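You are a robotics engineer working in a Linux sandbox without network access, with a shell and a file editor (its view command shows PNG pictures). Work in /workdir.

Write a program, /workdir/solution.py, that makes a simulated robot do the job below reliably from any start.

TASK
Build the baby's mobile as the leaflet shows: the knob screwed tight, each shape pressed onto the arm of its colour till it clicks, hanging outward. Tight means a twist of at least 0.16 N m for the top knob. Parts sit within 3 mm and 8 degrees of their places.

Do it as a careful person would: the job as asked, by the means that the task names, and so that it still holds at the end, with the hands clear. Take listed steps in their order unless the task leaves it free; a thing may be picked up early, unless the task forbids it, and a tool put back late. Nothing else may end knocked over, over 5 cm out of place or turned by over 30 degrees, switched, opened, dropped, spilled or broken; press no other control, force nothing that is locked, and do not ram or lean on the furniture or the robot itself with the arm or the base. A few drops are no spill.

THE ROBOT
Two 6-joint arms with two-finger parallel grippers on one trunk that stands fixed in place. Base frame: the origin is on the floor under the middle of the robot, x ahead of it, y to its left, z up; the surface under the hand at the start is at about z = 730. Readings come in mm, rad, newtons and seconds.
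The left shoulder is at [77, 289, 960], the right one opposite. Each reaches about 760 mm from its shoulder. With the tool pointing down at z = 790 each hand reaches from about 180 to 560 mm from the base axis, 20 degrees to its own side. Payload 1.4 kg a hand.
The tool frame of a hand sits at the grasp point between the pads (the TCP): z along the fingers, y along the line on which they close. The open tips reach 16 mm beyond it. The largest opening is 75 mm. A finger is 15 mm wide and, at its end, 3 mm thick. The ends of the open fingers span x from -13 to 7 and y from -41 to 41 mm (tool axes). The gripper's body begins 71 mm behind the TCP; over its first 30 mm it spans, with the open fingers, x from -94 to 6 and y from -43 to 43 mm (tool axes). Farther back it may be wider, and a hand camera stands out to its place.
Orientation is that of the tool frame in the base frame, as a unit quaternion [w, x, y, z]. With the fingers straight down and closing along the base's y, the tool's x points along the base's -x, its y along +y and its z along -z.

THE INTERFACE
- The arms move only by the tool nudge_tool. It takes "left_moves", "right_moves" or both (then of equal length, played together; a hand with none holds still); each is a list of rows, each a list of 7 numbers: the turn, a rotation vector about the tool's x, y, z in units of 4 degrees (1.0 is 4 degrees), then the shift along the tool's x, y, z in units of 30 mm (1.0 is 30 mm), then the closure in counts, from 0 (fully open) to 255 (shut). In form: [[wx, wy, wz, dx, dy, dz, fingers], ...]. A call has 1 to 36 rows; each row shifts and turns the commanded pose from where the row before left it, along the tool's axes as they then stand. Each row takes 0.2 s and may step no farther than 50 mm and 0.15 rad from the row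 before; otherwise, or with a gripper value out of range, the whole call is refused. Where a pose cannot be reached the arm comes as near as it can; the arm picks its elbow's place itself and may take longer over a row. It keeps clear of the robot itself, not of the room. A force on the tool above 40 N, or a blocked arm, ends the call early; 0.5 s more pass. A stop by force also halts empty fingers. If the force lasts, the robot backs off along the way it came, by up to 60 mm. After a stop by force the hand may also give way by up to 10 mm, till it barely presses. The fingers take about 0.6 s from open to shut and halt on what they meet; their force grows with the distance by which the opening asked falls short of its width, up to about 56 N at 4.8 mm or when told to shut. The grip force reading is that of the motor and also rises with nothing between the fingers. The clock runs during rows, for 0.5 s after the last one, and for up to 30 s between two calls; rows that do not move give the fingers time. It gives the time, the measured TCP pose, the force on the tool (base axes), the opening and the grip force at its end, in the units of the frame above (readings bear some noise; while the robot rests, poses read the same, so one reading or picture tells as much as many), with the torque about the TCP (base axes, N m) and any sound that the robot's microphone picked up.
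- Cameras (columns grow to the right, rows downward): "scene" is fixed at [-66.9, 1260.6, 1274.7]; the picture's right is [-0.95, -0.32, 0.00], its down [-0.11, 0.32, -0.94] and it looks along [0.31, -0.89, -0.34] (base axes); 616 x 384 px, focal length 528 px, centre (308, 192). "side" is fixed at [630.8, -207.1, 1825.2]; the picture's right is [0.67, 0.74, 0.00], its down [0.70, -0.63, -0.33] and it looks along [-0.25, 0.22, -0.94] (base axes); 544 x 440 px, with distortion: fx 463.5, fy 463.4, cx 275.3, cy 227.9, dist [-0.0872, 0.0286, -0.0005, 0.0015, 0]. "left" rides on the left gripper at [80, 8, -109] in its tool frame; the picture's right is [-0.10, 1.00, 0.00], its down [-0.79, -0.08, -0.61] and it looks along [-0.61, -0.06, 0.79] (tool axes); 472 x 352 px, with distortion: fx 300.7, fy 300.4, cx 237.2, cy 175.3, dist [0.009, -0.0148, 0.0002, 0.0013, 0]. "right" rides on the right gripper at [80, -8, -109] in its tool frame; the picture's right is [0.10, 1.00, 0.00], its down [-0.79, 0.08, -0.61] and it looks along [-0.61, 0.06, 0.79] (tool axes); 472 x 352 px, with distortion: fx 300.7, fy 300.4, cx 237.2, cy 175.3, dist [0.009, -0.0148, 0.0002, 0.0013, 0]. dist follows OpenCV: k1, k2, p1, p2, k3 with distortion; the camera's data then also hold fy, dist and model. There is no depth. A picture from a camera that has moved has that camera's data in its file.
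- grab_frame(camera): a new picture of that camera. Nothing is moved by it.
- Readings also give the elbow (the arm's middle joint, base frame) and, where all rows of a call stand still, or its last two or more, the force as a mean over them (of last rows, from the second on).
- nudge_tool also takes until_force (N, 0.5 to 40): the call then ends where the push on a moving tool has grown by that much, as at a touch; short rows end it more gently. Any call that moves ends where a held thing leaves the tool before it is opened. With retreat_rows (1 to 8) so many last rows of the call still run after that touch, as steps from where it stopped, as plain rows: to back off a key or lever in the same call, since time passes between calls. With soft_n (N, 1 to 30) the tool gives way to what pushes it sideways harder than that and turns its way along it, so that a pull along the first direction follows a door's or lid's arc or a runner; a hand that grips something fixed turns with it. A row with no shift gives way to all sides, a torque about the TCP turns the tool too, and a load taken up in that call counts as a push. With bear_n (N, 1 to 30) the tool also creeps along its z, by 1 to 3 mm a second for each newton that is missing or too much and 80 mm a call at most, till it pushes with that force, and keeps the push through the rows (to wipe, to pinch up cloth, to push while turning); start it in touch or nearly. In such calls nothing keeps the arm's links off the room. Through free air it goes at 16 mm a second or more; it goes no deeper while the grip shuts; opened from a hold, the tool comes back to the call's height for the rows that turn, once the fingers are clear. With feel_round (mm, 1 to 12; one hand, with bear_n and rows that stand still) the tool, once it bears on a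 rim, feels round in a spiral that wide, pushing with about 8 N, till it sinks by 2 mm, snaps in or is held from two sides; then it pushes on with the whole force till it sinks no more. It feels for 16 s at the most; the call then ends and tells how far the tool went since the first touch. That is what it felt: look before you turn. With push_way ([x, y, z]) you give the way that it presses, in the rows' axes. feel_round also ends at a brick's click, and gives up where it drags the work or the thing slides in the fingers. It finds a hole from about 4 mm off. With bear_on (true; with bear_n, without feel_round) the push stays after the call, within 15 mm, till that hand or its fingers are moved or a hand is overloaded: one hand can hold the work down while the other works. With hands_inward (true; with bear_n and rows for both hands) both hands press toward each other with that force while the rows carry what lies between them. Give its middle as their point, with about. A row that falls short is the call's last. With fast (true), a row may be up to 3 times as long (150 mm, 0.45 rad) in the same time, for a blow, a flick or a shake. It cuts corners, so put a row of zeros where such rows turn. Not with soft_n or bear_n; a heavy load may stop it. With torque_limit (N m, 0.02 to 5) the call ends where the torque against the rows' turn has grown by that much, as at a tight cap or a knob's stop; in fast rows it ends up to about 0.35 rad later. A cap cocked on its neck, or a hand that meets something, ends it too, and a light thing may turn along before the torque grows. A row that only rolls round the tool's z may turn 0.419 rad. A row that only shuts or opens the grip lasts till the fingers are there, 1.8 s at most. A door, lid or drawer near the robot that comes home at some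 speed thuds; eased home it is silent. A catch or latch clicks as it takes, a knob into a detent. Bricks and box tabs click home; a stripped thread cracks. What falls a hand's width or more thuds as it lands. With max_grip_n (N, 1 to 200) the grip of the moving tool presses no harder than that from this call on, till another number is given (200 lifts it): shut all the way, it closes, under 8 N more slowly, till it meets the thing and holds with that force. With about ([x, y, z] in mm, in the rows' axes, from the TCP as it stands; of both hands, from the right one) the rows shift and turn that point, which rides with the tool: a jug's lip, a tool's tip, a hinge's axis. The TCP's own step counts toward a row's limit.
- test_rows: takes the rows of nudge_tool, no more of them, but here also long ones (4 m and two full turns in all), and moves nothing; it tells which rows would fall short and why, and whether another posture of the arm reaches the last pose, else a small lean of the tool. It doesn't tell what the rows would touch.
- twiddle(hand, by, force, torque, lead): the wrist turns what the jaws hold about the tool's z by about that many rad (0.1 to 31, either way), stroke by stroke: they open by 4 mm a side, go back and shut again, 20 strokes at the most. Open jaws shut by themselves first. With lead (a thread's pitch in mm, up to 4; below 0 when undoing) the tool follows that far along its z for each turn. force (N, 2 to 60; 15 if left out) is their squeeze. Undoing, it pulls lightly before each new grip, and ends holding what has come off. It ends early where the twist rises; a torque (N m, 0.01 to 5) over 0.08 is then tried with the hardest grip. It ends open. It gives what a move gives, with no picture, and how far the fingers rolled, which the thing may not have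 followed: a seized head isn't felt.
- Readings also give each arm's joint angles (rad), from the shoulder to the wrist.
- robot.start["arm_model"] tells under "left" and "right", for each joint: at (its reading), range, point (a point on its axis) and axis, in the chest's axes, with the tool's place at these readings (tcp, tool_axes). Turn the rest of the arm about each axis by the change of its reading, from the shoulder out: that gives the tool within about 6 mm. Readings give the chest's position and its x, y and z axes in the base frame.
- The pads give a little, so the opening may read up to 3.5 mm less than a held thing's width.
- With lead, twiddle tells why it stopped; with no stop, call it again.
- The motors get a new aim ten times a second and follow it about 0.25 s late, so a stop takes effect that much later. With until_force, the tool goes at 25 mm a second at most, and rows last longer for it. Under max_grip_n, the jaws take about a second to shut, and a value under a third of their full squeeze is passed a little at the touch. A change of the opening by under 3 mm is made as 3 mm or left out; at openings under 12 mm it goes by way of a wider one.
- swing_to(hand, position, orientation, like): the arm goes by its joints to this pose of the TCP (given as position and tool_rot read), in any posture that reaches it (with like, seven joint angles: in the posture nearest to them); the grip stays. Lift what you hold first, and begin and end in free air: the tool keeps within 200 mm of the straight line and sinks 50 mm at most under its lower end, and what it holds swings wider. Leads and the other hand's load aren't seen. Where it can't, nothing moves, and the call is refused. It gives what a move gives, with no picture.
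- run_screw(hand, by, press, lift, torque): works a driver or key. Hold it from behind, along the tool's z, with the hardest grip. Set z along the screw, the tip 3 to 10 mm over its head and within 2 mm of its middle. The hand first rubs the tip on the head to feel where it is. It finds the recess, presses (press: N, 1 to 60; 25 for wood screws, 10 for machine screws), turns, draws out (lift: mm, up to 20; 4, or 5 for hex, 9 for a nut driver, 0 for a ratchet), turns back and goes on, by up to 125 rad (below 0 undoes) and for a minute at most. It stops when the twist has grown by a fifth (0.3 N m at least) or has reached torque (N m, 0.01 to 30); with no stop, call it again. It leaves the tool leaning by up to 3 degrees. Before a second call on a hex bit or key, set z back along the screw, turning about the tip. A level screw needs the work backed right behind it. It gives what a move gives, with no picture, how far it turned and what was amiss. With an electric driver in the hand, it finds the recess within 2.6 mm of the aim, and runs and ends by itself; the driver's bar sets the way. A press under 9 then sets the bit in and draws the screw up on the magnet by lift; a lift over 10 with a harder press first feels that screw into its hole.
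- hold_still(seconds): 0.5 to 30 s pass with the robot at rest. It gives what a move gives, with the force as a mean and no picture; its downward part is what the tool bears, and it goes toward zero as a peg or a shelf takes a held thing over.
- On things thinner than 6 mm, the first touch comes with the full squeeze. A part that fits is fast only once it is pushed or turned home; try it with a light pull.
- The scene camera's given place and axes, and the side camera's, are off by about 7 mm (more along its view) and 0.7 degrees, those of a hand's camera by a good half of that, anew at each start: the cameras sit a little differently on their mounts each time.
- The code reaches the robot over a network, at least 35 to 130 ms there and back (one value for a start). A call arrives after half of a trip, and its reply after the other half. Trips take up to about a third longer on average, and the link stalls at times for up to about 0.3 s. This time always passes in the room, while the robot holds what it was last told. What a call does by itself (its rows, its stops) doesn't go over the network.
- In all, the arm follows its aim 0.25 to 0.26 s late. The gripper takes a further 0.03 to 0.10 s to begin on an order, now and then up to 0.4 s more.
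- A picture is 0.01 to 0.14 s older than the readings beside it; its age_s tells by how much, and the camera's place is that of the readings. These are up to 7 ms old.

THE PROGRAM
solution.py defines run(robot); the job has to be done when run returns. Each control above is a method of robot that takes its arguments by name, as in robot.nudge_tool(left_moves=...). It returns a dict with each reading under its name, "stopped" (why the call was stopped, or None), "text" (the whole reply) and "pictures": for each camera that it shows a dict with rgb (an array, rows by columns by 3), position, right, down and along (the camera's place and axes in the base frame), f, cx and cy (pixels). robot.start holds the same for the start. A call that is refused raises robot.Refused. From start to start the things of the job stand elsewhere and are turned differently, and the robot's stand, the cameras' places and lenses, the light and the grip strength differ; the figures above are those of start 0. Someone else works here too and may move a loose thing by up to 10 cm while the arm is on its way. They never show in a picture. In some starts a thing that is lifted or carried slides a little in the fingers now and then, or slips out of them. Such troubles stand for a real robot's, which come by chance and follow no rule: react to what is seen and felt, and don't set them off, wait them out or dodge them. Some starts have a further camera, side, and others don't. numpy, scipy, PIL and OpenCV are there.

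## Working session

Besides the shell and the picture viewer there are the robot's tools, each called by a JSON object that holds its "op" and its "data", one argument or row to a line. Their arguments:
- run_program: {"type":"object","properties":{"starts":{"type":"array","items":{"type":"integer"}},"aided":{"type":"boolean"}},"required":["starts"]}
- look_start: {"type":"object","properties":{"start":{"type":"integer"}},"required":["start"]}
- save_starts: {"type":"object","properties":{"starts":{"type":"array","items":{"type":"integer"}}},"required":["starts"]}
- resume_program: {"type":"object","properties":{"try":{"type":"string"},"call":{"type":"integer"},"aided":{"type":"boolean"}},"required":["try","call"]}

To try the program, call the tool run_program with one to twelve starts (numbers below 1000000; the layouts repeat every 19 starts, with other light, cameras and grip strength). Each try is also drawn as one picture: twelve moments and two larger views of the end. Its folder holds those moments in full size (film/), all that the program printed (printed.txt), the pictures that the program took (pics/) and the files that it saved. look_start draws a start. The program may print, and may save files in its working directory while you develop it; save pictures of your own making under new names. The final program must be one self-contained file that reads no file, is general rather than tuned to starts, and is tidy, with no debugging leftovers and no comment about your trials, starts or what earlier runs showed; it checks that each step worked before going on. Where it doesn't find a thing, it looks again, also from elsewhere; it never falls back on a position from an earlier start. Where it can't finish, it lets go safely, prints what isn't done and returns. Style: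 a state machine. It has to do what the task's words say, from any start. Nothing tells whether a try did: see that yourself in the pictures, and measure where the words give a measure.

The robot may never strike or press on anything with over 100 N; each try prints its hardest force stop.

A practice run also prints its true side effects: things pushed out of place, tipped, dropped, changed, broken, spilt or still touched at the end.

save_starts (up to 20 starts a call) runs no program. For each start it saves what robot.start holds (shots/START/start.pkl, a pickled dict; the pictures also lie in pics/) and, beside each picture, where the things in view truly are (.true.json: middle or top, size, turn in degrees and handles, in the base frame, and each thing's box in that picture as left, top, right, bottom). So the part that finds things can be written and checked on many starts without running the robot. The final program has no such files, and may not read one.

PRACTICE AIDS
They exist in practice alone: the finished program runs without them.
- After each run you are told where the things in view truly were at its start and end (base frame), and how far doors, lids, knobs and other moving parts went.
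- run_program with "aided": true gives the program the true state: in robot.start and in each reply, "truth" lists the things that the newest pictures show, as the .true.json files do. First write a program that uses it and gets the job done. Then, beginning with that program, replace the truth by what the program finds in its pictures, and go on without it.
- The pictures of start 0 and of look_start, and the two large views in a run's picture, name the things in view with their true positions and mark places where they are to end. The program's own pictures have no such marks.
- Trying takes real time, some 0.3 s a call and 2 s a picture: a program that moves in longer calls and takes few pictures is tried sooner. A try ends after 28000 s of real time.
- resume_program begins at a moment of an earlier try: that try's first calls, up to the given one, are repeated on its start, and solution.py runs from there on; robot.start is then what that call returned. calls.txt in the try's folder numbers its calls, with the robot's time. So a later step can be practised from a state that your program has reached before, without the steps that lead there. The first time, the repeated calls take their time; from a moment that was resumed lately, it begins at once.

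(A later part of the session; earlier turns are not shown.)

```bash
cd /workdir; cat src/i_job.py | sed -n 1,360p
```

```text
# ---------------------------------------------------------------------------------------------------------------------
# The job

PATIENCE = 9  # how many setbacks are borne for one part
THREAD_PITCH = 1.25
TIGHT = 0.33  # N m: the reading that proves the knob tight; about 0.1 of it is the wrist's own friction
WEDGED = 20.0  # N: open fingers that feel more than this have run against something
EMPTY = 1.5  # fingers that are closer than this hold nothing
HOVER = 3.5  # how far over its guide a part is aligned
MAST_PLAY = 1.6  # degrees by which the mast can lean in its socket
KNOB_OPENING = 52.0
KNOB_WAIST = 12 * UP
LONG_STROKE = 200  # degrees
MOST_STROKES = 80
SEARCH_SPOTS = [np.array([x, y, BOARD_Z]) for x in (250.0, 400.0, 550.0, 690.0) for y in range(-600, 601, 150)]


class State(Enum):
    SURVEY = auto()
    CHOOSE = auto()
    LOCATE = auto()
    PICK = auto()
    CARRY = auto()
    LAY = auto()
    SLIDE_ON = auto()
    START_THREAD = auto()
    HANG_ON = auto()
    PRESS = auto()
    RELEASE = auto()
    VERIFY = auto()
    TIGHTEN = auto()
    STROKE = auto()
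    TURN = auto()
    INSPECT = auto()
    RECOVER = auto()
    FINISH = auto()


class Job:
    """The state machine. Each state is a method of the same name that gives the next one."""

    def __init__(self, robot):
        self.cell = Cell(robot)
        self.world, self.hands = self.cell.world, self.cell.hands
        self.state, self.part, self.plan, self.hand = State.SURVEY, None, None, self.hands["left"]
        self.sought, self.site, self.tried_place, self.turn_left = None, None, None, 0.0
        self.stroke_start, self.strokes, self.proofs = None, 0, 0
        self.engaged = self.tight = self.upright = self.inspected = False
        self.setbacks, self.shunned = Counter(), {name: [] for name in PARTS}

    def step(self):
        try:
            self.state = getattr(self, self.state.name.lower())()
        except (Setback, self.cell.robot.Refused) as trouble:
            print(f"{self.state.name.lower()} ({self.part}): {trouble}")
            self.setbacks[self.part] += 1
            self.state = State.RECOVER

    # -- Taking stock

    def survey(self):
        """Calibrates the cameras, and looks over the whole table."""
        world, hands = self.world, self.hands.values()
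        for hand in hands:
            hand.travel(view_joints(world, hand.side, *OVERVIEW))
        for hand in hands:
            hand.open(22)
            sight = hand.sight()
            sight.calibrate_mount()
            sight.calibrate_colours()
            hand.open()
        sights = [hand.sight() for hand in hands]
        for sight in sights:
            sight.calibrate_mount()
        if not find_board(world, sights):
            raise Setback("no board in sight")
        for sight in sights:
            sight.study()
            sight.note_clutter()
        for hand in hands:
            for view in VIEWS:
                hand.travel(view_joints(world, hand.side, *view))
                sights.append(hand.look())
                sights[-1].note_clutter()
            hand.travel(PARKED)
        find_leaflet(world, sights)
        return State.CHOOSE

    def choose(self):
        """Finds the next step from what the world holds."""
        world = self.world
        if self.quitting():
            return State.CARRY if self.holding() else State.FINISH
        if "board" not in world:
            return State.SURVEY
        for self.sought in PARTS:
            if world.parent.get(self.sought) is None and self.sought not in world.sure:
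                self.part = self.part if self.holding() else self.sought
                return State.LOCATE
        if self.holding():
            return State.CARRY
        if self.site is None:
            self.site = choose_site(world)
        if self.foot_astray():
            return self.choose_for_site()
        for self.part in ("mast", "disc", *ARMS, "knob"):
            if not world.built_in(self.part):
                return self.take_up(self.planner().plan(self.goals(), world.pose("foot")[:3, 3]))
        shapes = [name for name in SHAPES if not world.built_in(name)]
        if not self.tight or not (shapes or self.upright):
            self.part = "knob"
            return State.TIGHTEN
        if shapes:
            self.part = shapes[0]
            self.turn_left, name, plan = plan_shapes(world, shapes, self.shunned) or (0, shapes[0], None)
            self.part = "knob" if self.turn_left else name
            return State.TURN if self.turn_left else self.take_up(plan)
        return State.FINISH if self.inspected else State.INSPECT

    def quitting(self):
        return max(self.setbacks.values(), default=0) > PATIENCE

    def foot_astray(self):
        return self.world.loose("foot") and norm(self.world.pose("foot")[:3, 3] - self.site) > 20

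    def choose_for_site(self):
        """Clears the foot's site, and fetches the parts that the mobile would shut in. Then brings the foot there."""
        world = self.world
        for self.part in PARTS[1:]:
            if crowding(world, self.part, self.site) > 0 or shut_in(world, self.part, self.site):
                later = goals_of(moved_foot(world, frame(self.site)), "mast") if self.part == "mast" else []
                rests = resting_places(world, self.part, self.site, MODELS[self.part].rests())
                plan = self.planner().detour(rests, later) or self.planner().detour(rests, [])
                if plan or off_things(world, [self.part], self.site) < FOOT_RADIUS + 8:
                    return self.take_up(plan)
        self.part = "foot"
        return self.take_up(self.planner().plan(self.goals(), self.site))

    def planner(self, held_by=None, squeeze=0.0):
        return Planner(self.world, self.part, held_by, self.shunned[self.part], squeeze)

    def goals(self):
        if self.part == "foot":
            return [Place(frame(self.site) @ spin(UP, yaw)) for yaw in range(0, 360, 30)]
        return goals_of(self.world, self.part)

    def take_up(self, plan):
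        """Sets out on a transfer. If there is none, the part is first brought to a handier place."""
        if plan is None and self.part != "foot":
            self.setbacks[self.part] += 1
            for squeeze in (0, 1.5, 3, 4.5, 6):
                plan = plan or self.planner(squeeze=squeeze).plan([], self.site)
        if plan is None:
            raise Setback("no grasp in reach")
        self.plan, self.hand = plan, self.hands[plan.side]
        return State.PICK

    def holding(self):
        return self.hand.loaded

    def check_table(self):
        """A part that has gone from its place may now be in the way."""
        for name in PARTS:
            if name not in self.world and not self.quitting():
                raise Setback(f"the {name} isn't where it was")

    def view(self, spot, distances):
        """Looks down on a spot with the nearest empty hand, or else with the other. None if neither can."""
        for hand in sorted(self.hands.values(), key=lambda hand: (hand.loaded, norm(spot - SHOULDERS[hand.side]))):
            if not hand.loaded:
                hand.open()
            if norm((spot - hand.other.pose[:3, 3])[:2]) < 260:
                hand.other.travel(PARKED, polite=True)
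            lean, sought = np.append(RANDOM.normal(0, 0.2, 2), 1), self.world.mobile() if self.sought == "foot" else [self.sought]
            joints = hand.vantage(spot + 12 * UP, distances, lean, 55, through=sought)
            if joints is not None:
                hand.travel(joints, polite=True)
                sight = hand.look()
                sight.review()
                return sight
        return None

    def locate(self):
        """Takes close looks at the part till it is sure how it lies. If it isn't there, searches the whole table."""
        world, name = self.world, self.sought
        distances = (270, 380) if name in ARMS or name in ("mast", "foot") else (200, 340)
        if world.children(name):
            return self.locate_mobile()
        tried, spots = [], list(SEARCH_SPOTS)
        usual = world.hints[name][0] if world.hints[name] else world.pose("board")[:3, 3]
        while name not in world.sure:
            if name in world:
                sights = [self.view(world.middle(name), distances) for _ in range(3) if name in world and name not in world.sure]
                if name in world and sum((name in sight.matches) - (name in sight.missed) for sight in sights if sight) > 0:
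                    world.sure.add(name)
                elif name in world:
                    world.forget(name)
                continue
            hints = [hint for hint in world.hints[name] if sum(norm(hint - spot) < 60 for spot in tried) < 2]
            if hints and len(tried) < 8 + 2 * (len(SEARCH_SPOTS) - len(spots)):
                spot = max(hints, key=lambda hint: sum(norm(hint - other) < 45 for other in hints)
                           + min(0, off_edge(world, hint)) / 40)
            elif spots:
                spot = spots.pop(np.argmin([norm(spot - usual) for spot in spots]))
            else:
                self.setbacks[name] += PATIENCE // 2
                raise Setback("not found")
            tried.append(spot)
            self.view(spot, distances)
        return State.CHOOSE

    def locate_mobile(self):
        for _ in range(6):
            self.view(self.world.pose("foot")[:3, 3] + 90 * UP, (380, 480))
            if "foot" in self.world.sure:
                return State.CHOOSE
        raise Setback("the mobile doesn't show as it was built")

    # -- Picking, carrying and laying down

    def pick(self):
        world, name, plan, hand = self.world, self.part, self.plan, self.hand
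        planned, point = world.pose(name), carried(inverse(plan.grasp), plan.point)
        hand.open(plan.width + 2 * FINGER_PLAY)
        hand.travel(hand.reach(planned @ plan.grasp @ shift(z=-BACK_OFF)))
        seen = self.check_lie(planned)
        self.shunned[name].append(plan)
        hand.line(self.grasp_pose() @ shift(z=-20))
        if not (self.check_lie(planned) or seen):
            raise Setback("it doesn't show where the hand expects it")
        hand.settle(self.grasp_pose() @ shift(z=-20), point, 1.2, 3)
        tool = self.grasp_pose()
        hand.line(shift(z=1) @ tool, 8, free=False)
        for attempt in range(8):
            log('near grasp', hand.miss(tool, point))
            if norm(hand.miss(tool, point)) < 1.2 + 0.25 * attempt or norm(hand.force) > WEDGED:
                break
            hand.shove(hand.miss(tool, point) * (0.5 if attempt else 0.9), point)
        log('at grasp', hand.miss(tool, point), hand.force)
        if norm(hand.miss(tool, point)) > 5 or norm(hand.force) > WEDGED:
            raise Setback("the fingers don't get round it")
        hand.grip()
        log('gripped', hand.opening, plan.width)
        if not EMPTY < hand.opening < plan.width + 5:
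            raise Setback(f"the fingers are {hand.opening:.0f} mm apart, not {plan.width:.0f}")
        self.engaged = self.cell.clicked = False
        world.attach(name, hand.side, spread(1.5, 1.5, 2, 2) if plan.firm else spread(2.5, 2.5, 7, 7))
        hand.line(shift(z=LIFT) @ hand.pose, 8, free=False)
        hand.learn(1.0)
        missed = hand.look().missed
        if hand.opening < EMPTY or (name in missed and missed[name].filled < 0.2):
            world.forget(name)
            raise Setback("it hasn't come up with the hand")
        log('lifted', hand.opening, between(inverse(plan.grasp), world.value[name]) * (1, 1, 1, 57, 57, 57))
        if name not in missed:
            self.shunned[name].pop()
        return State.CARRY

    def check_lie(self, planned):
        """Looks whether the part still lies as its grasp was planned. Tells whether it shows."""
        world, name, seen = self.world, self.part, self.part in self.hand.look().matches
        self.check_table()
        moved = name not in world or norm(world.middle(name) - carried(planned, MODELS[name].middle)) > 9
        if moved or norm(between(planned, world.pose(name))[3:]) > 35 * DEGREE:
            raise Setback("it has been moved")
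        return seen

    def grasp_pose(self):
        return self.world.pose(self.part) @ self.plan.grasp

    def check_load(self):
        """Looks at the held part, which has to sit in the hand as planned if it is to be put on its seat."""
        if self.hand.opening < EMPTY:
            raise Setback("it has slipped out")
        for _ in range(2):
            sight = self.hand.look()
            if self.plan.goal.seat is None or (self.part not in sight.missed and self.hand.opening > self.plan.width - 6.5):
                return sight
        self.give_up_grasp("it doesn't sit in the hand as it should")

    def give_up_grasp(self, why):
        """Marks the grasp as unfit, so that the part is laid down and taken in another way."""
        self.shunned[self.part].append(self.plan)
        self.plan = self.plan._replace(firm=False)
        raise Setback(why)

    def carry(self):
        """Plans anew for the part as it sits in the fingers, and takes it over its goal."""
        world, hand, goal = self.world, self.hand, self.plan.goal
        self.check_table()
        blocked = self.part == "mast" and self.foot_astray() if goal.seat else goal is self.tried_place or self.place_taken()
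        goals = self.goals() if goal.seat or self.part == "foot" else [goal]
        site = world.pose("foot")[:3, 3] if world.children("foot") else self.site
        plan = self.planner(self.plan).plan([] if blocked or self.setbacks[self.part] > PATIENCE else goals, site)
        if plan is None:
            raise Setback("there is no place for it")
        self.plan = plan
        hand.travel(hand.reach(self.over_goal(plan.goal.rise + 5)))
        self.check_load()
        if plan.goal.seat is None:
            return State.LAY
        self.check_seat()
        return State.HANG_ON if self.part in SHAPES else State.START_THREAD if self.part == "knob" else State.SLIDE_ON

    def place_taken(self):
        loose = [name for name in self.world.things() if self.world.loose(name)]
        return off_things(self.world, loose, carried(self.goal_pose(), MODELS[self.part].cloud)).min() < 3

    def goal_pose(self):
        seat = self.plan.goal.seat
        return self.world.pose(seat.parent) @ seat.pose if seat else self.plan.goal.pose

    def over_goal(self, height):
        """The tool's pose with which the part is this far over its goal."""
        goal = self.goal_pose()
        way = goal[:3, 2] if self.plan.goal.seat else UP
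        return frame(height * way) @ goal @ inverse(self.world.value[self.part])

    def misfit(self):
        return between(self.goal_pose(), self.world.pose(self.part))

    def mouth(self):
        """The held part's origin in the tool frame."""
        return self.world.value[self.part][:3, 3]

    def let_go(self):
        self.hand.open(self.hand.opening + 3 + 2 * FINGER_PLAY)

    def lay(self):
        world, name, hand = self.world, self.part, self.hand
        self.check_table()
        if self.place_taken():
            raise Setback("its place has been taken")
        self.tried_place = self.plan.goal
        hand.line(self.over_goal(6))
        hand.settle(self.over_goal(6), self.mouth(), 2, 2)
        if name == "foot":
            hand.droop = DROOP
        hand.line(self.over_goal(-0.7), 4, free=False)
        log('down', self.misfit(), hand.force)
        self.let_go()
        world.add(name, None, self.plan.goal.pose, spread(3, 3, 4, 4))
        if name == "foot":
            world.rest(name)
        hand.line(hand.pose @ shift(z=-BACK_OFF))
        hand.look().review()
        return State.CHOOSE

    # -- Putting parts on their seats

    def weakest(self):
        """The level direction in which the part's place over its seat is least sure, and the deviation in it."""
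        turn = self.world.pose(self.part)[:2, :3]
        values, vectors = np.linalg.eigh(turn @ self.world.doubt(self.plan.goal.seat.parent, self.part)[:3, :3] @ turn.T)
        return np.append(vectors[:, 1], 0), np.sqrt(values[1])

    def watch(self, point, rise=0.7, distances=(230, 400), **options):
        """Brings the other hand to where it sees a point from the side."""
        other = self.hand.other
        other.open()
```

```bash
cd /workdir; cat src/i_job.py | sed -n 361,700p
```

```text
        way = unit((SHOULDERS[other.side] - point) * (1, 1, 0)) + rise * UP
        joints = other.vantage(point, distances, way, 70, **options)
        log('vantage', joints)
        other.travel(PARKED if joints is None else joints, polite=True)

    def watch_seat(self):
        seat, ends = self.plan.goal.seat, (self.over_goal(0), self.over_goal(0) @ shift(z=-BACK_OFF))
        self.watch(carried(self.goal_pose(), seat.entry * UP), avoid=[self.weakest()[0]], through=(self.part, seat.parent),
                   others=[self.hand.reach(end) for end in ends])

    def check_seat(self):
        if self.plan.goal.seat.parent not in self.world or norm(between(self.plan.goal.pose, self.goal_pose())[:3]) > 35:
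            self.world.sure.discard("foot")
            raise Setback("its seat has moved")
        if "foot" not in self.world.sure and self.part != "mast":
            raise Setback("its seat isn't where it was")

    def check_fit(self, jolt):
        """Looks at the part and its seat with both cameras, after a touch that may have shifted both by this much."""
        pivot = adjoint(inverse(self.world.value[self.part]) @ shift(z=8))[:, 4] * 3 * DEGREE
        self.world.loosen(self.part, jolt ** 2 * (spread(0.5, 0.5, 0.5, 0.5) + np.outer(pivot, pivot)))
        if self.part != "mast":
            self.world.loosen("mast", jolt ** 2 * 4 * WOBBLE)
        if self.part in SHAPES:
            self.world.loosen(self.plan.goal.seat.parent, jolt ** 2 * spread(0, 0, 0.3, 0.7))
        sights = self.check_load(), self.hand.other.look()
        if any(sight.confirms() for sight in sights):
            self.world.sure.add("foot")
        self.check_seat()
        log('fit', self.misfit() * (1, 1, 1, 57, 57, 57), '%.2f' % self.weakest()[1], self.hand.force, 'mast', twist(self.world.pose('mast'))[:2], self.world.pose('mast')[:2, 2] * 57)

    def align(self, height, aside):
        """Holds the part over its seat, and corrects its place by both cameras."""
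        hand = self.hand
        hand.line(frame(aside) @ self.over_goal(height), 6)
        for attempt in range(5):
            hand.settle(frame(aside) @ self.over_goal(height), self.mouth(), 0.6, 4)
            if attempt and self.weakest()[1] > 0.5:
                self.watch_seat()
            self.check_fit(0.2)
            miss = norm(hand.miss(frame(aside) @ self.over_goal(height), self.mouth())[:2])
            if max(miss - 0.2, self.weakest()[1]) < 0.5 + 0.1 * attempt and norm(self.misfit()[3:]) < 1.5 * DEGREE:
                return

    def guided(self, depth):
        return self.misfit()[2] < self.plan.goal.seat.entry - 0.55 * depth and norm(self.misfit()[:2]) < 3

    def mast_lifted(self):
        """Whether the mast has come up with the held part."""
        world, before = self.world, copy.deepcopy(self.world.__dict__)
        world.loosen("mast", spread(0, 4, 0, 0) + 4 * WOBBLE)
        self.hand.other.look()
        self.hand.look()
        risen = (world.value["mast"] - upright(world.value["mast"]))[2, 3]
        world.__dict__ = before
        log('risen %.1f' % risen, full('mast'))
        return risen > 2.5

    def guide_on(self, depth, pecks):
        """Lowers the part by some depth onto the guide of its seat. While it lands on top of it, tries again.

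        That it has gone on is felt, or else seen; a shape's pin yields too easily to be felt. The part may also catch
        on its guide just as the hand rises again.
        """
        hand, goal = self.hand, self.plan.goal
        self.watch_seat()
        hand.other.look()
        self.check_seat()
        hand.settle(self.over_goal(goal.rise - 5), self.mouth(), 1.2, 3)
        self.check_fit(0.2)
        for peck in range(pecks):
            self.align(goal.seat.entry + HOVER, RANDOM.normal(0, min(0.15 * peck, 0.7), 3) * (1, 1, 0))
            drop = self.misfit()[2] - goal.seat.entry + depth + 1.5
            hand.shove(-drop * UP, self.mouth())
            log('peck', peck, self.misfit() * (1, 1, 1, 57, 57, 57), hand.force)
            if not (self.cell.clicked or (self.part not in SHAPES and self.guided(depth) and hand.force[2] < 2)):
                self.check_fit(1)
            self.engaged = self.cell.clicked or self.guided(depth)
            if not self.engaged:
                hand.shove(drop * UP, self.mouth())
                self.engaged = self.cell.clicked or (self.part != "mast" and self.mast_lifted())
                if self.engaged:
                    hand.shove(-drop * UP, self.mouth())
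            if self.engaged:
                return
        self.give_up_grasp("it doesn't go onto its seat")

    def slide_on(self):
        """The mast is pushed down to the bottom of its socket; the disc and the arms slide home once they are guided."""
        hand, entry = self.hand, self.plan.goal.seat.entry
        self.guide_on(6, 6)
        lowest = 0 if self.part == "mast" else max(0, entry - 14)
        hand.line(self.over_goal(lowest), 4, free=False)
        for newtons in (3, 5, 5, 8, 8, 8):
            log('slid', self.misfit() * (1, 1, 1, 57, 57, 57), hand.force)
            if self.misfit()[2] < lowest + 2:
                break
            hand.push(self.over_goal(max(lowest, self.misfit()[2] - 4)), -newtons * UP, self.mouth())
            self.check_fit(0.5)
        hand.push(self.over_goal(max(0, self.misfit()[2])), 0 * UP, self.mouth())
        return State.RELEASE

    def start_thread(self):
        """Lowers the knob onto its stud, and gives it a first stroke."""
        hand = self.hand
        self.guide_on(4.5, 14)
        hand.sweep(stroke_from(self.world, hand.side, self.goal_pose(), self.over_goal(0), 120, BACK_OFF), -3 * UP)
        hand.push(hand.pose, 0 * UP, self.mouth())
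        return State.RELEASE

    def hang_on(self):
        """Lowers a shape's cap over its pin."""
        self.upright = self.inspected = False
        self.guide_on(6.5, 8)
        return State.PRESS

    def press(self):
        """Presses the cap ever harder till it clicks, and rocks it in case it binds.

        The hand aims at where the pin gets as the mast leans and turns in its socket, and pushes somewhat toward the
        foot, lest it tip.
        """
        world, hand, seat = self.world, self.hand, self.plan.goal.seat
        mast, outward = world.value["mast"], (world.value[seat.parent] @ seat.pose)[:3, 0]
        way = world.pose("mast")[:3, :3] @ (-0.25 * outward) - UP
        rocks = [np.eye(4)] + [spin(axis, degrees) for axis in (LEFT, AHEAD) for degrees in (2.5, -2.5)]
        for newtons, rock in [(8, rocks[0]), (12, rocks[0]), *product((16, 22, 28), rocks)]:
            if self.cell.clicked or norm(hand.force) > 32:
                break
            world.reset("mast", leaning(mast, outward, MAST_PLAY + 0.06 * newtons), 4 * WOBBLE)
            along = spin(UP, np.clip(0.7 * self.misfit()[1], -2.5, 2.5))
            tool = self.goal_pose() @ shift(z=2) @ along @ rock @ inverse(world.value[self.part])
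            hand.push(tool, newtons * way, self.mouth(), 5)
            log('press', newtons, self.cell.clicked, self.misfit() * (1, 1, 1, 57, 57, 57), hand.force @ self.goal_pose()[:3, :3], full('foot'), full('mast'))
        world.reset("mast", leaning(mast, outward, MAST_PLAY), 4 * WOBBLE)
        hand.push(self.over_goal(0 if self.cell.clicked else 2), -UP, self.mouth(), 8)
        return State.RELEASE

    def release(self):
        """Lets go of a part on its seat. One that may have taken hold there is never lifted."""
        world, name, hand, seat = self.world, self.part, self.hand, self.plan.goal.seat
        height_doubt = 0.2 if self.cell.clicked else 2 + max(0, self.misfit()[2]) / 2
        self.let_go()
        world.rest("foot")
        world.add(name, seat.parent, seat.pose, spread(0.2, 1 if name == "knob" else height_doubt, 0.7, 2))
        world.loosen("mast", 4 * WOBBLE)
        hand.line(hand.pose @ shift(z=-BACK_OFF))
        return State.VERIFY

    def verify(self):
        """Checks that the part is on its seat. If it has stopped short of it, it counts as loose and is picked again.

        The knob never is, as its thread may have caught.
        """
        world, name, hand, seat = self.world, self.part, self.hand, self.plan.goal.seat
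        hand.look()
        hand.other.look()
        for _ in range(3):
            if not world.best_view[name] or world.doubt(seat.parent, name)[2, 2] > 0.7 ** 2:
                self.watch(world.pose(name)[:3, 3], 0.3, (200, 380), avoid=[UP], through=(name, seat.parent))
                hand.other.look()
        log('seated', self.misfit() * (1, 1, 1, 57, 57, 57), world.pose('mast')[:2, 2] * 57, world.doubt(seat.parent, name)[2, 2] ** 0.5)
        if not world.best_view[name]:
            world.forget(name)
            raise Setback("it doesn't show on its seat")
        if name != "knob" and not self.cell.clicked and self.misfit()[2] > (0.8 if name in SHAPES else 4):
            world.attach(name, None, PLAY)
            self.give_up_grasp("it hasn't gone home")
        if name in SHAPES and not self.cell.clicked:
            print(f"The {name} sits home, though no click was heard.")
        world.sure.add(name)
        return State.CHOOSE

    # -- Turning the knob, and with it the mobile

    def come_over_knob(self, degrees):
        """Brings a hand over the knob, to the start of its best stroke of at most these degrees."""
        world = self.world
        level = world.pose("foot") @ upright(world.value["mast"]) @ world.value["knob"] @ frame(KNOB_WAIST)
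        side, self.stroke_start = plan_stroke(world, level, degrees)
        if side is None:
            raise Setback("no hand reaches the knob")
        hand, planned = self.hands[side], carried(world.pose("knob"), KNOB_WAIST)
        self.hand = hand
        hand.open(KNOB_OPENING)
        hand.travel(hand.reach(frame(planned - level[:3, 3]) @ self.stroke_start @ shift(z=-KNOB_BACK_OFF)))
        hand.look()
        if "foot" not in world.sure or norm(carried(world.pose("knob"), KNOB_WAIST) - planned) > 9:
            raise Setback("the mobile isn't where it was")

    def take_knob(self, degrees):
        """Grips the knob. Gives the tool's poses in a stroke of at most these degrees, with the mast upright."""
        world, hand, centre = self.world, self.hand, carried(self.world.pose("knob"), KNOB_WAIST)
        self.strokes += 1
        if self.strokes > MOST_STROKES:
            raise Setback("the strokes don't get anywhere")
        tool = frame(centre - carried(self.stroke_start, PAD)) @ self.stroke_start
        hand.line(tool, 8)
        hand.settle(tool, PAD, 1.3, 3)
        hand.grip()
        log('top grip', hand.opening, self.cell.reply[hand.side + '_finger_force'])
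        if abs(hand.opening - 28) > 4.5:
            raise Setback("the knob isn't between the fingers")
        tool = frame((world.pose("foot")[:3, 3] - centre) * (1, 1, 0)) @ tool
        stroke = stroke_from(world, hand.side, world.pose("foot"), tool, degrees, KNOB_BACK_OFF, 0.06)
        if STROKE_STEP * len(stroke) < min(45, degrees):
            raise Setback("the hand can't turn the knob from here")
        return stroke

    def turned_since(self, yaw, hands):
        """Looks how the mobile stands. Gives the degrees by which it has turned clockwise from this yaw."""
        sights = [hand.sight() for hand in hands]
        if not any(sight.find_mobile(15) for sight in sights):
            raise Setback("the mobile's arms don't show")
        for sight in sights:
            sight.study()
        return (yaw - yaw_of(self.world.pose("mast")) + 30) % 360 - 30

    def tighten(self):
        """Brings one hand over the knob, and the other to where it can watch.

        This is done once more at the end, since the strokes also set the mast upright.
        """
        world, self.proofs = self.world, 0
        self.come_over_knob(LONG_STROKE)
        stroke = stroke_from(world, self.hand.side, world.pose("knob"), self.stroke_start, LONG_STROKE, KNOB_BACK_OFF)
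        postures = [self.hand.reach(tool) for tool in stroke[::6]]
        self.watch(world.middle("knob") - 20 * UP, 0.6, (320, 430), through=PARTS, others=postures)
        self.hand.other.look()
        return State.STROKE

    def stroke(self):
        """Turns the knob once. It is tight when it is down and has twice withstood the twist that is asked for.

        The foot slips on the felt only at a greater twist than that, the more so as the hand bears down on it.
        """
        world, hand = self.world, self.hand
        stroke = self.take_knob(75 if self.proofs else LONG_STROKE)
        hand.sweep(stroke, (-7 if self.proofs else -2) * UP)
        strained, degrees = hand.torque[2] > TIGHT, STROKE_STEP * (len(stroke) - 1)
        log('stroke', len(stroke), hand.force, hand.torque)
        if self.proofs:
            hand.push(stroke[-1], 0 * UP, PAD)
        hand.open(KNOB_OPENING)
        world.value["knob"] = shift(z=max(STACK_TOP, world.value["knob"][2, 3] - THREAD_PITCH * degrees / 360))
        world.loosen("knob", spread(0, 0.4, 0.2, 0))
        world.loosen("mast", WOBBLE)
        dragged = self.turned_since(yaw_of(world.pose("mast")), (hand.other, hand))
        log('turned %.0f of %.0f' % (dragged, degrees), 'knob', world.value['knob'][:3, 3], 'foot', world.pose('foot')[:3, 3], world.pose('mast')[:2, 2] * 57, full('knob'))
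        self.proofs += (strained or dragged > 12) and world.value["knob"][2, 3] < STACK_TOP + 1.5
        if self.proofs == 2:
            self.tight = self.upright = True
            hand.line(hand.pose @ shift(z=-KNOB_BACK_OFF))
            return State.CHOOSE
        hand.sweep([*stroke[::-3], stroke[0]], fast=True)
        return State.STROKE

    def turn(self):
        """Turns the mobile on the felt by its tight knob, on which the fingers slip a little.

        As it turns it slides easily, and is drawn back toward its site.
        """
        world, yaw, wanted = self.world, yaw_of(self.world.pose("mast")), min(self.turn_left + STROKE_STEP, LONG_STROKE)
        self.come_over_knob(wanted)
        hand, stroke = self.hand, self.take_knob(wanted)
        degrees = STROKE_STEP * (len(stroke) - 2)
        pull = (self.site - world.pose("foot")[:3, 3]) * (1, 1, 0)
        pull *= min(1, degrees / 15 / (norm(pull) + 1e-6))
        stroke = [frame(pull * part) @ tool for part, tool in zip(np.linspace(0, 1, len(stroke)), stroke)]
        world.loosen("foot", spread(3, 0, 0, 6))
        world.value["foot"] = frame(pull) @ world.value["foot"] @ spin(UP, -degrees)
        world.reset("mast", upright(world.value["mast"]), 4 * WOBBLE)
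        hand.sweep(stroke)
        log('hub stroke', degrees, self.turn_left, hand.force, hand.torque, hand.miss(stroke[-1], PAD))
        hand.settle(stroke[-1], PAD, 1.0, 2)
        hand.open(KNOB_OPENING)
        hand.line(hand.pose @ shift(z=-KNOB_BACK_OFF))
        self.turn_left -= self.turned_since(yaw, [hand])
        log('after turn', world.pose('foot')[:3, 3], world.pose('mast')[:2, 2] * 57, full('foot'), full('mast'), self.turn_left)
        if self.turn_left > 10:
            return State.TURN
        world.sure.discard("foot")
        return State.CHOOSE

    # -- Ending

    def inspect(self):
        """Looks at the mobile from both sides: every shape has to hang on its pin."""
        world, seen = self.world, set()
        for name in SHAPES:
            if name not in seen:
                self.part = self.sought = name
                sights = [self.view(world.middle(name) + 30 * UP, (230, 380)) for _ in range(2)]
                seen.update(*(sight.matches for sight in sights if sight))
            if name not in seen:
                world.forget(name)
                raise Setback("it doesn't hang on its pin any more")
        self.inspected = True
        return State.CHOOSE

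    def recover(self):
        """Frees the hand, and gives up the belief in a load that isn't there. A part just let go is still verified."""
        world, hand = self.world, self.hand
        if self.setbacks[self.part] > PATIENCE + 5:
            return State.FINISH
        hand.play([], rest=2)
        if self.holding() and hand.opening < EMPTY:
            world.forget(self.part)
        if self.holding() and self.plan.goal.seat and (self.engaged or self.cell.clicked):
            return State.RELEASE
        if not self.holding() and hand.closure == 255:
            self.let_go()
        with suppress(Setback):
            hand.withdraw()
        if "board" in world:
            hand.look()
        if self.holding() and self.plan.goal is self.tried_place:
            with suppress(Setback):
                self.view(self.goal_pose()[:3, 3], (270, 380))
        if world.built_in(self.part):
            return State.CHOOSE if self.part in world.sure else State.VERIFY
        world.sure.discard(self.part)
        return State.CHOOSE

    def finish(self):
        """Sets down what is still held, and takes the hands clear."""
        for hand in self.hands.values():
            with suppress(Setback, self.cell.robot.Refused):
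                for name in self.world.children(hand.side):
                    hand.set_down()
                    self.world.forget(name)
                hand.open()
                hand.withdraw()
                hand.travel(PARKED, polite=True)
        undone = [name for name in PARTS[1:] if not self.world.built_in(name)] + ["tightening the knob"] * (not self.tight)
        print("Not done: " + ", ".join(undone) if undone else "The mobile is built.")
        return None
```

```bash
cd /workdir; sed -n 260,325p src/f_plan.py; cat dev/y1.py; cat dev/y11.py; cat dev/r.sh
```

```text
def posture_cost(joints):
    """Grows as the joints near their limits; infinite beyond them."""
    room = leeway(joints)
    return np.where(room > 0.05, 0.08 / np.maximum(room, 0.05), np.inf)


def tilt_cost(name, tools, seated):
    """How little these poses of the tool suit a part that lies about, or one that is on its seat."""
    lean = np.arccos(np.clip(-tools[:, 2, 2], -1, 1))
    if name == "knob" and seated:
        # A lean toward the camera's side brings the wrist near the thread's axis, which allows long strokes.
        return np.where((tools[:, 2, 0] < 0.01) & (lean < 0.8), 2 * np.abs(lean - 0.35), np.inf)
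    return lean ** 2 * (0.15 if seated and kind(name) in ("mast", "shape") else 0.7)


# ---------------------------------------------------------------------------------------------------------------------
# Where the parts go

SIXTHS = [spin(UP, 60 * k) for k in range(6)]
STACK_TOP = MAST_SHOULDER + DISC_HEIGHT + 3 * ARM_HEIGHT
THREAD_START = STUD_TOP - 4.5
LIFT = 35.0
# A part's pose on its parent, and how far above that it first meets the guide and is clear of all.
Seat = namedtuple("Seat", "parent pose entry rise")
Place = namedtuple("Place", "pose rise seat", defaults=(LIFT, None))


def seats_of(world, name):
    if name == "mast":
        return [Seat("foot", shift(z=BOSS_TOP - SOCKET_DEPTH) @ turn, SOCKET_DEPTH, SOCKET_DEPTH + 15) for turn in SIXTHS]
    if name == "knob":
        return [Seat("mast", shift(z=THREAD_START) @ spin(UP, yaw), 4.5, 16) for yaw in range(0, 360, 45)]
    if name in SHAPES:
        arm = next(arm for arm in ARMS if SHAPES[name] in ARMS[arm])
        return [Seat(arm, spin(UP, 180 * ARMS[arm].index(SHAPES[name])) @ shift(PIN_RADIUS, 0, BAR_TOP), PIN_TOP - BAR_TOP, 22)]
    height, turns = MAST_SHOULDER, SIXTHS
    if name in ARMS:
        level = list(ARMS).index(name)
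        height += DISC_HEIGHT + level * ARM_HEIGHT
        if level:
            turns = [SIXTHS[(round(yaw_of(world.value[list(ARMS)[0]]) / 60) + level) % 6]]
    return [Seat("mast", shift(z=height) @ turn, SPIGOT_TOP - height, STUD_TOP - height + 12) for turn in turns]


def goals_of(world, name):
    return [Place(world.pose(seat.parent) @ seat.pose, seat.rise, seat) for seat in seats_of(world, name)]


CELL = 5.0
FLOOR_PLAN = np.stack(np.meshgrid(np.arange(100, 900, CELL), np.arange(-800, 800, CELL), [BOARD_Z], indexing="ij"), -1)[:, :, 0]


def off_edge(world, points):
    """How far inside the board's edge points lie."""
    return (BOARD_HALF - np.abs(carried(inverse(world.pose("board")), points)[..., :2])).min(-1)


def off_things(world, names, points):
    """How far points are from these things, as seen from above."""
    shells = [carried(world.pose(name), MODELS[name].shell) for name in names if name in world]
    shells = np.concatenate([shell[shell[:, 2] > BOARD_Z + 1] if name == "board" else shell
                             for name, shell in zip(names, shells)] + [np.zeros((1, 3))])
    return cKDTree(shells[:, :2]).query(points[..., :2], distance_upper_bound=300)[0]

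j=job_of(sys.argv[1],int(sys.argv[2]));w=j.world;name=sys.argv[3]
print('pose',w.pose(name)[:3].round(2).tolist(),'middle',w.middle(name).round(),'site',j.site,'foot',w.pose('foot')[:3,3].round())
p=Planner(w,name);G=p.grasps
for side in SIDES:
  tools=p.start.pose@G.tools
  jo=w.rough_joints(side,tools);lw=leeway(jo)
  c=p.costs(side,p.start);print(side,len(tools),'reach',(lw>0).sum(),(lw>0.05).sum(),'finite',np.isfinite(c).sum())
  rows=[]
  for k in np.flatnonzero(lw>-0.02):
    op=G.widths[k]+2*FINGER_PLAY
    g=p.obstacles[side].gaps(jo[k],op,tools[k])
    if (g-GRASP_GAPS).min()>-25:
        ways=[way for part in (1,0.3,0.65) for way in (tools[k]@shift(z=-part*BACK_OFF),shift(z=part*LIFT)@tools[k])]
        gs=np.array([p.obstacles[side].gaps(w.rough_joints(side,e),op,e) for e in ways])
        rows.append((round(min((g-GRASP_GAPS).min(),(gs.min(0)-GRASP_GAPS).min()),1),k,G.widths[k].round(1),G.firm[k],np.degrees(np.arccos(-tools[k][2,2])).round(),lw[k].round(2),c[k].round(1),g[:3].round(1),gs.min(0)[:3].round(1),min(leeway(w.rough_joints(side,np.array(ways)))).round(2)))
  for r in sorted(rows,key=lambda r:-r[0])[:int(sys.argv[4]) if len(sys.argv)>4 else 8]: print('  ',*r)
j=job_of(sys.argv[1],int(sys.argv[2]));j.cell.robot=None;t=time.time();j.setbacks.clear()
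w=j.world
for _ in range(7):
    try:
        s=j.choose()
    except Setback as e:
        print('setback',e,j.part);break
    print(s,j.part,j.turn_left,time.time()-t)
    if s==State.TURN: w.value['foot']=w.value['foot']@spin(UP,-j.turn_left); continue
    if s!=State.PICK: break
    print('   ',j.plan.side,j.plan.cost,j.plan.goal.seat is not None,j.plan.width,j.plan.goal.pose[:3,3].round(),j.plan.goal.pose[2,:3].round(2))
    if j.plan.goal.seat: w.add(j.part,j.plan.goal.seat.parent,j.plan.goal.seat.pose,spread(.3,.3,1,1));w.sure.add(j.part)
    else: w.add(j.part,None,j.plan.goal.pose,spread(1,1,1,1));w.sure.add(j.part)
#!/bin/bash
# r.sh script args : run dev script on top of the sources
cd /workdir; f=$1; shift; t=/tmp/t_$(basename $f)_$$.py; cat src/[a-z]_*.py dev/wrap.py dev/dbg.py $f > $t; OMP_NUM_THREADS=1 OPENBLAS_NUM_THREADS=1 python3 $t "$@"
```

```bash
cd /workdir; python3 - <<'EOF'
exec(open('dev/ed.py').read())
sub('''        for pitch in range(0, 360, 10):
''','''        for pitch in range(0, 360, 5 if name == "disc" else 10):
''')
sub('''        if name != "knob" and not self.cell.clicked and self.misfit()[2] > (0.8 if name in SHAPES else 4):
            world.attach(name, None, PLAY)
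            self.give_up_grasp("it hasn't gone home")
        if name in SHAPES and not self.cell.clicked:
            print(f"The {name} sits home, though no click was heard.")
''','''        if not (self.cell.clicked if name in SHAPES else name == "knob" or self.misfit()[2] < 4):
            world.attach(name, None, PLAY)
            self.give_up_grasp("it hasn't gone home")
''')
EOF
(dev/r.sh dev/y1.py 055_start110 146 disc 8 > /tmp/o1.txt 2>&1 &  dev/r.sh dev/y11.py 055_start110 146 > /tmp/o2.txt 2>&1; wait); cat /tmp/o1.txt /tmp/o2.txt
```

```text
pose [[0.63, -0.78, 0.02, 754.42], [0.78, 0.63, 0.01, 360.6], [-0.02, 0.01, 1.0, 730.71]] middle [755. 361. 735.] site [320.  80. 739.] foot [322.  82. 739.]
left 10368 reach 338 323 finite 42
   1.5 1882 52 True 54.0 0.15 1.1 [ 1.8  7.5 52.3] [ 6.6  8.1 53.6] 0.16
   1.3 1450 52 True 54.0 0.27 1.1 [ 1.6 21.2 54.9] [ 6.3 22.7 56.2] 0.28
   1.1 1018 52 True 54.0 0.19 1.2 [ 1.4 29.2 53. ] [ 5.7 29.1 54.3] 0.2
   -0.5 1880 52 True 54.0 0.18 2.1 [-0.2  7.5 52.6] [ 4.6  8.  54. ] 0.19
   -0.6 1881 52 True 54.0 0.1 2.4 [-0.3  7.5 50.6] [ 4.5  8.  52. ] 0.11
   -0.7 1448 52 True 54.0 0.29 1.9 [-0.4 21.2 55.2] [ 4.3 22.2 56.5] 0.29
   -0.8 1449 52 True 54.0 0.22 2.0 [-0.5 20.1 53.5] [ 4.2 22.3 54.9] 0.23
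   -0.9 1016 52 True 54.0 0.21 2.0 [-0.6 26.7 53.3] [ 3.7 26.6 54.7] 0.22
right 10368 reach 0 0 finite 0
State.PICK disc 0.0 2.6924095153808594
    left 3.81230875107848 True 52 [322.  81. 911.] [-0.  0.  1.]
State.PICK yellow/blue arm 0.0 3.806507110595703
    left 1.0839702107622209 True 17.8 [322.  81. 919.] [ 0. -0.  1.]
State.PICK pink/teal arm 0.0 4.549129486083984
    left 1.2074149406860957 True 17.8 [322.  81. 929.] [-0. -0.  1.]
State.PICK orange/purple arm 0.0 5.2971580028533936
    left 1.2626117383886148 True 17.8 [322.  81. 939.] [-0.  0.  1.]
State.PICK knob 0.0 6.1662938594818115
    left 0.4300306943261261 True 29.2 [322.  81. 957.] [0. 0. 1.]
State.TIGHTEN knob 0.0 6.1667375564575195
```

```bash
cd /workdir; ls -d runs/*_start15 runs/*_start34 runs/*_start72 runs/*_start110 runs/*_start53 2>/dev/null; cat dev/dbg.py | head -60; cat mk.py; grep -n "disc" runs/055_start110/log.txt | head -20
```

```text
runs/032_start34
runs/045_start15
runs/047_start72
runs/048_start110
runs/055_start110
import sys,glob
sys.path.insert(0,'/workdir')
from mont import mont
class _D: n=0;clock=0;lines=[];truth={}
DEV=_D()
def log(*a): print(*a)
def overlay(s,scale=2,names=None,crop=None,dots=True):
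    im=cv2.resize((255*s.picture.rgb[:LAST_ROW+20,:,::-1].clip(0,1)**.8).astype(np.uint8),None,fx=scale,fy=scale,interpolation=cv2.INTER_CUBIC)
    for n in (names or s.world.things()) if dots else []:
        if n not in s.world: continue
        T=s.world.relative(s.camera,n);o=s.picture.outline(MODELS[n],T,s.screens(n,T))
        if len(o.points)==0: continue
        for u,k in zip(s.picture.pixels(carried(T,o.points)),o.outer):
            cv2.circle(im,tuple(np.round((u+.5)*scale-.5).astype(int).tolist()),1 if scale>2.5 else 0,((255,0,255) if k else (255,255,0)) if n in s.matches else (0,0,255),-1)
    if crop: im=im[int(crop[1]*scale):int(crop[3]*scale),int(crop[0]*scale):int(crop[2]*scale)]
    return im
PAL=np.array([(0,0,0),(0,90,0),(110,170,210),(255,255,255),(180,160,255),(0,0,255),(0,130,255),(0,255,255),(170,200,0),(255,80,0),(200,0,150),(128,128,128)],np.uint8)
def middle_of(w,n): return carried(w.pose(n),MODELS[n].middle)
def rundir(r): return sorted(glob.glob(f'/workdir/runs/{r}*'))[0]
def pics_of(r):
    f=open(rundir(r)+'/pics.pkl','rb');out={}
    while True:
        try: e=pickle.load(f)
        except EOFError: return out
        out[e[0]]=e
def sight_of(e,world=None):
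    w=loads(e[2])
    if world is not None:
        for s in SIDES: world.read(s,w.joints[s],w.opening[s])
        w=world
    DEV.truth=e[5]
    if not hasattr(w,'balance'): w.balance=dict.fromkeys(SIDES,np.ones(3,np.float32))
    if not hasattr(w,'proven'): w.proven=set(PARTS)
    return Sight(w,e[1],dict(e[3],rgb=cv2.imdecode(e[4],1)))
def job_of(r,n):
    c=pickle.load(open(rundir(r)+'/cks.pkl','rb'));j=loads(c[max(k for k in c if k<=n)]);j.world.__dict__.setdefault('proven',set(PARTS));return j
def wrapped(d): return (d+180)%360-180
#!/usr/bin/env python3
"""mk.py [-r RUN CALL]... [exp.py] : builds a development solution.py"""
import sys,glob,pickle,base64
a=sys.argv[1:];s=''.join(open(f).read().rstrip('\n')+'\n\n\n' for f in sorted(glob.glob('src/[a-z]_*.py')))+open('dev/wrap.py').read()
while a and a[0]=='-r':
    run=glob.glob(f'runs/{a[1]}')[0];c=pickle.load(open(run+'/cks.pkl','rb'));n=int(a[2]);n=max(k for k in c if k<=n);a=a[3:]
    s+=f'RESUME.append(({n},{base64.b64encode(c[n])!r}))\n';print('resume',run,n)
for f in a: s+=open(f).read()
open('solution.py','w').write(s);compile(s,'solution.py','exec')
2:[12 12s] look#11 left 0.9s left:0.88/8 board:0.97/2 foot:0.97/1 mast:0.80/2 disc:0.88/2 yellow:0.95/0 orange:0.84/0 knob:1.00/1 | FOUND mast | FOUND orange/purple arm | FOUND yellow/blue arm | FOUND disc | FOUND foot | FOUND knob
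5:[16 20s] look#16 left 0.4s board:1.00/1 foot:0.96/0 disc:0.83/4 knob:0.94/1 | MISS mast s0.54 f1.00 c0.40 x1 L248 sh0.83
10:[27 38s] look#27 right 0.3s board:0.96/1 star:0.96/0 moon:0.92/3 foot:0.96/1 fish:0.93/1 | MISS disc s0.47 f0.93 c0.49 x0 L74 sh0.86
21:[38 64s] == LOCATE disc real 65 cpu 8
22:[40 70s] look#40 left 0.0s disc:0.95/13
23:[40 70s] == CHOOSE disc real 70 cpu 9
135:[146 282s] choose (disc): no grasp in reach
136:[146 282s] == RECOVER disc real 419 cpu 58
138:[148 293s] == CHOOSE disc real 428 cpu 59
139:[148 293s] == LOCATE disc real 428 cpu 59
140:[150 300s] look#150 left 0.0s disc:0.97/4
141:[150 300s] == CHOOSE disc real 435 cpu 59
142:[150 300s] choose (disc): no grasp in reach
143:[150 300s] == RECOVER disc real 444 cpu 68
145:[152 310s] == CHOOSE disc real 453 cpu 68
146:[152 310s] == LOCATE disc real 453 cpu 68
147:[154 313s] look#154 left 0.0s disc:0.93/7
148:[154 313s] == CHOOSE disc real 456 cpu 68
149:[154 313s] choose (disc): no grasp in reach
150:[154 313s] == RECOVER disc real 464 cpu 76
```

```bash
cd /workdir; cat > dev/y12.py <<'EOF'
# y12.py RUN... : for the last checkpoint before each part's first pick: whether a plan exists now
for r in sys.argv[1:]:
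    c=pickle.load(open(rundir(r)+'/cks.pkl','rb'))
    done=set()
    for n in sorted(c):
        try: j=loads(c[n])
        except Exception as e: print(r,'ERR',e);break
        w=j.world;w.__dict__.setdefault('proven',set(PARTS))
        if j.state==State.PICK and j.part not in done and j.part in w:
            done.add(j.part)
            d=min(norm(w.middle(j.part)-s) for s in SHOULDERS.values())
            if d<560: continue
            p=Planner(w,j.part);t=p.transfer(p.start,[None])
            cnt=0
            for side in SIDES:
                cs=p.costs(side,p.start)
                for k in np.flatnonzero(np.isfinite(cs))[:300]:
                    p.clear(side,p.start,k)
                cnt+=np.isfinite(p.costs(side,p.start)).sum()
            print(r,n,j.part,round(d),w.middle(j.part).round(),None if t is None else (t.side,round(t.cost,1),round(np.degrees(np.arccos(-(p.start.pose@t.grasp)[2,2])))),cnt,flush=True)
EOF
dev/two.sh dev/y12.py 047_start72 048_start110 045_start15 048_start113 048_start112 055_start115 047_start75 2>&1 | tail -40
```

```text
047_start72 160 disc 732 [754. 348. 734.] ('left', np.float64(3.5), 55) 2
047_start72 646 moon 564 [ 581. -366.  755.] ('right', np.float64(0.3), 10) 118
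045_start15 159 disc 723 [745. 358. 734.] ('left', np.float64(3.0), 55) 5
045_start15 702 moon 564 [ 582. -361.  755.] ('right', np.float64(0.3), 10) 120
048_start113 153 disc 678 [699. 320. 734.] ('left', np.float64(1.2), 45) 13
048_start113 280 knob 568 [567. 153. 752.] ('left', np.float64(0.2), 21) 246
048_start113 600 star 663 [636. -58. 740.] ('right', np.float64(1.7), 31) 47
048_start113 763 moon 641 [ 660. -214.  750.] ('right', np.float64(1.2), 32) 10
048_start112 130 disc 594 [558.  58. 743.] ('left', np.float64(0.7), 25) 383
048_start112 164 yellow/blue arm 619 [632. 389. 741.] ('left', np.float64(0.9), 39) 6
048_start112 741 star 581 [ 596. -362.  745.] ('right', np.float64(1.0), 38) 157
055_start115 160 disc 561 [574. 234. 743.] ('left', np.float64(0.6), 19) 844
055_start115 326 knob 629 [578.  10. 751.] ('left', np.float64(0.5), 30) 196
055_start115 781 star 566 [ 578. -236.  741.] ('right', np.float64(0.7), 16) 26
047_start75 161 disc 678 [699. 319. 735.] ('left', np.float64(1.0), 43) 12
047_start75 348 knob 565 [564. 153. 752.] ('left', np.float64(0.2), 20) 292
047_start75 679 star 657 [631. -61. 740.] ('right', np.float64(1.7), 31) 48
047_start75 880 moon 636 [ 655. -217.  751.] ('right', np.float64(1.2), 31) 11
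```

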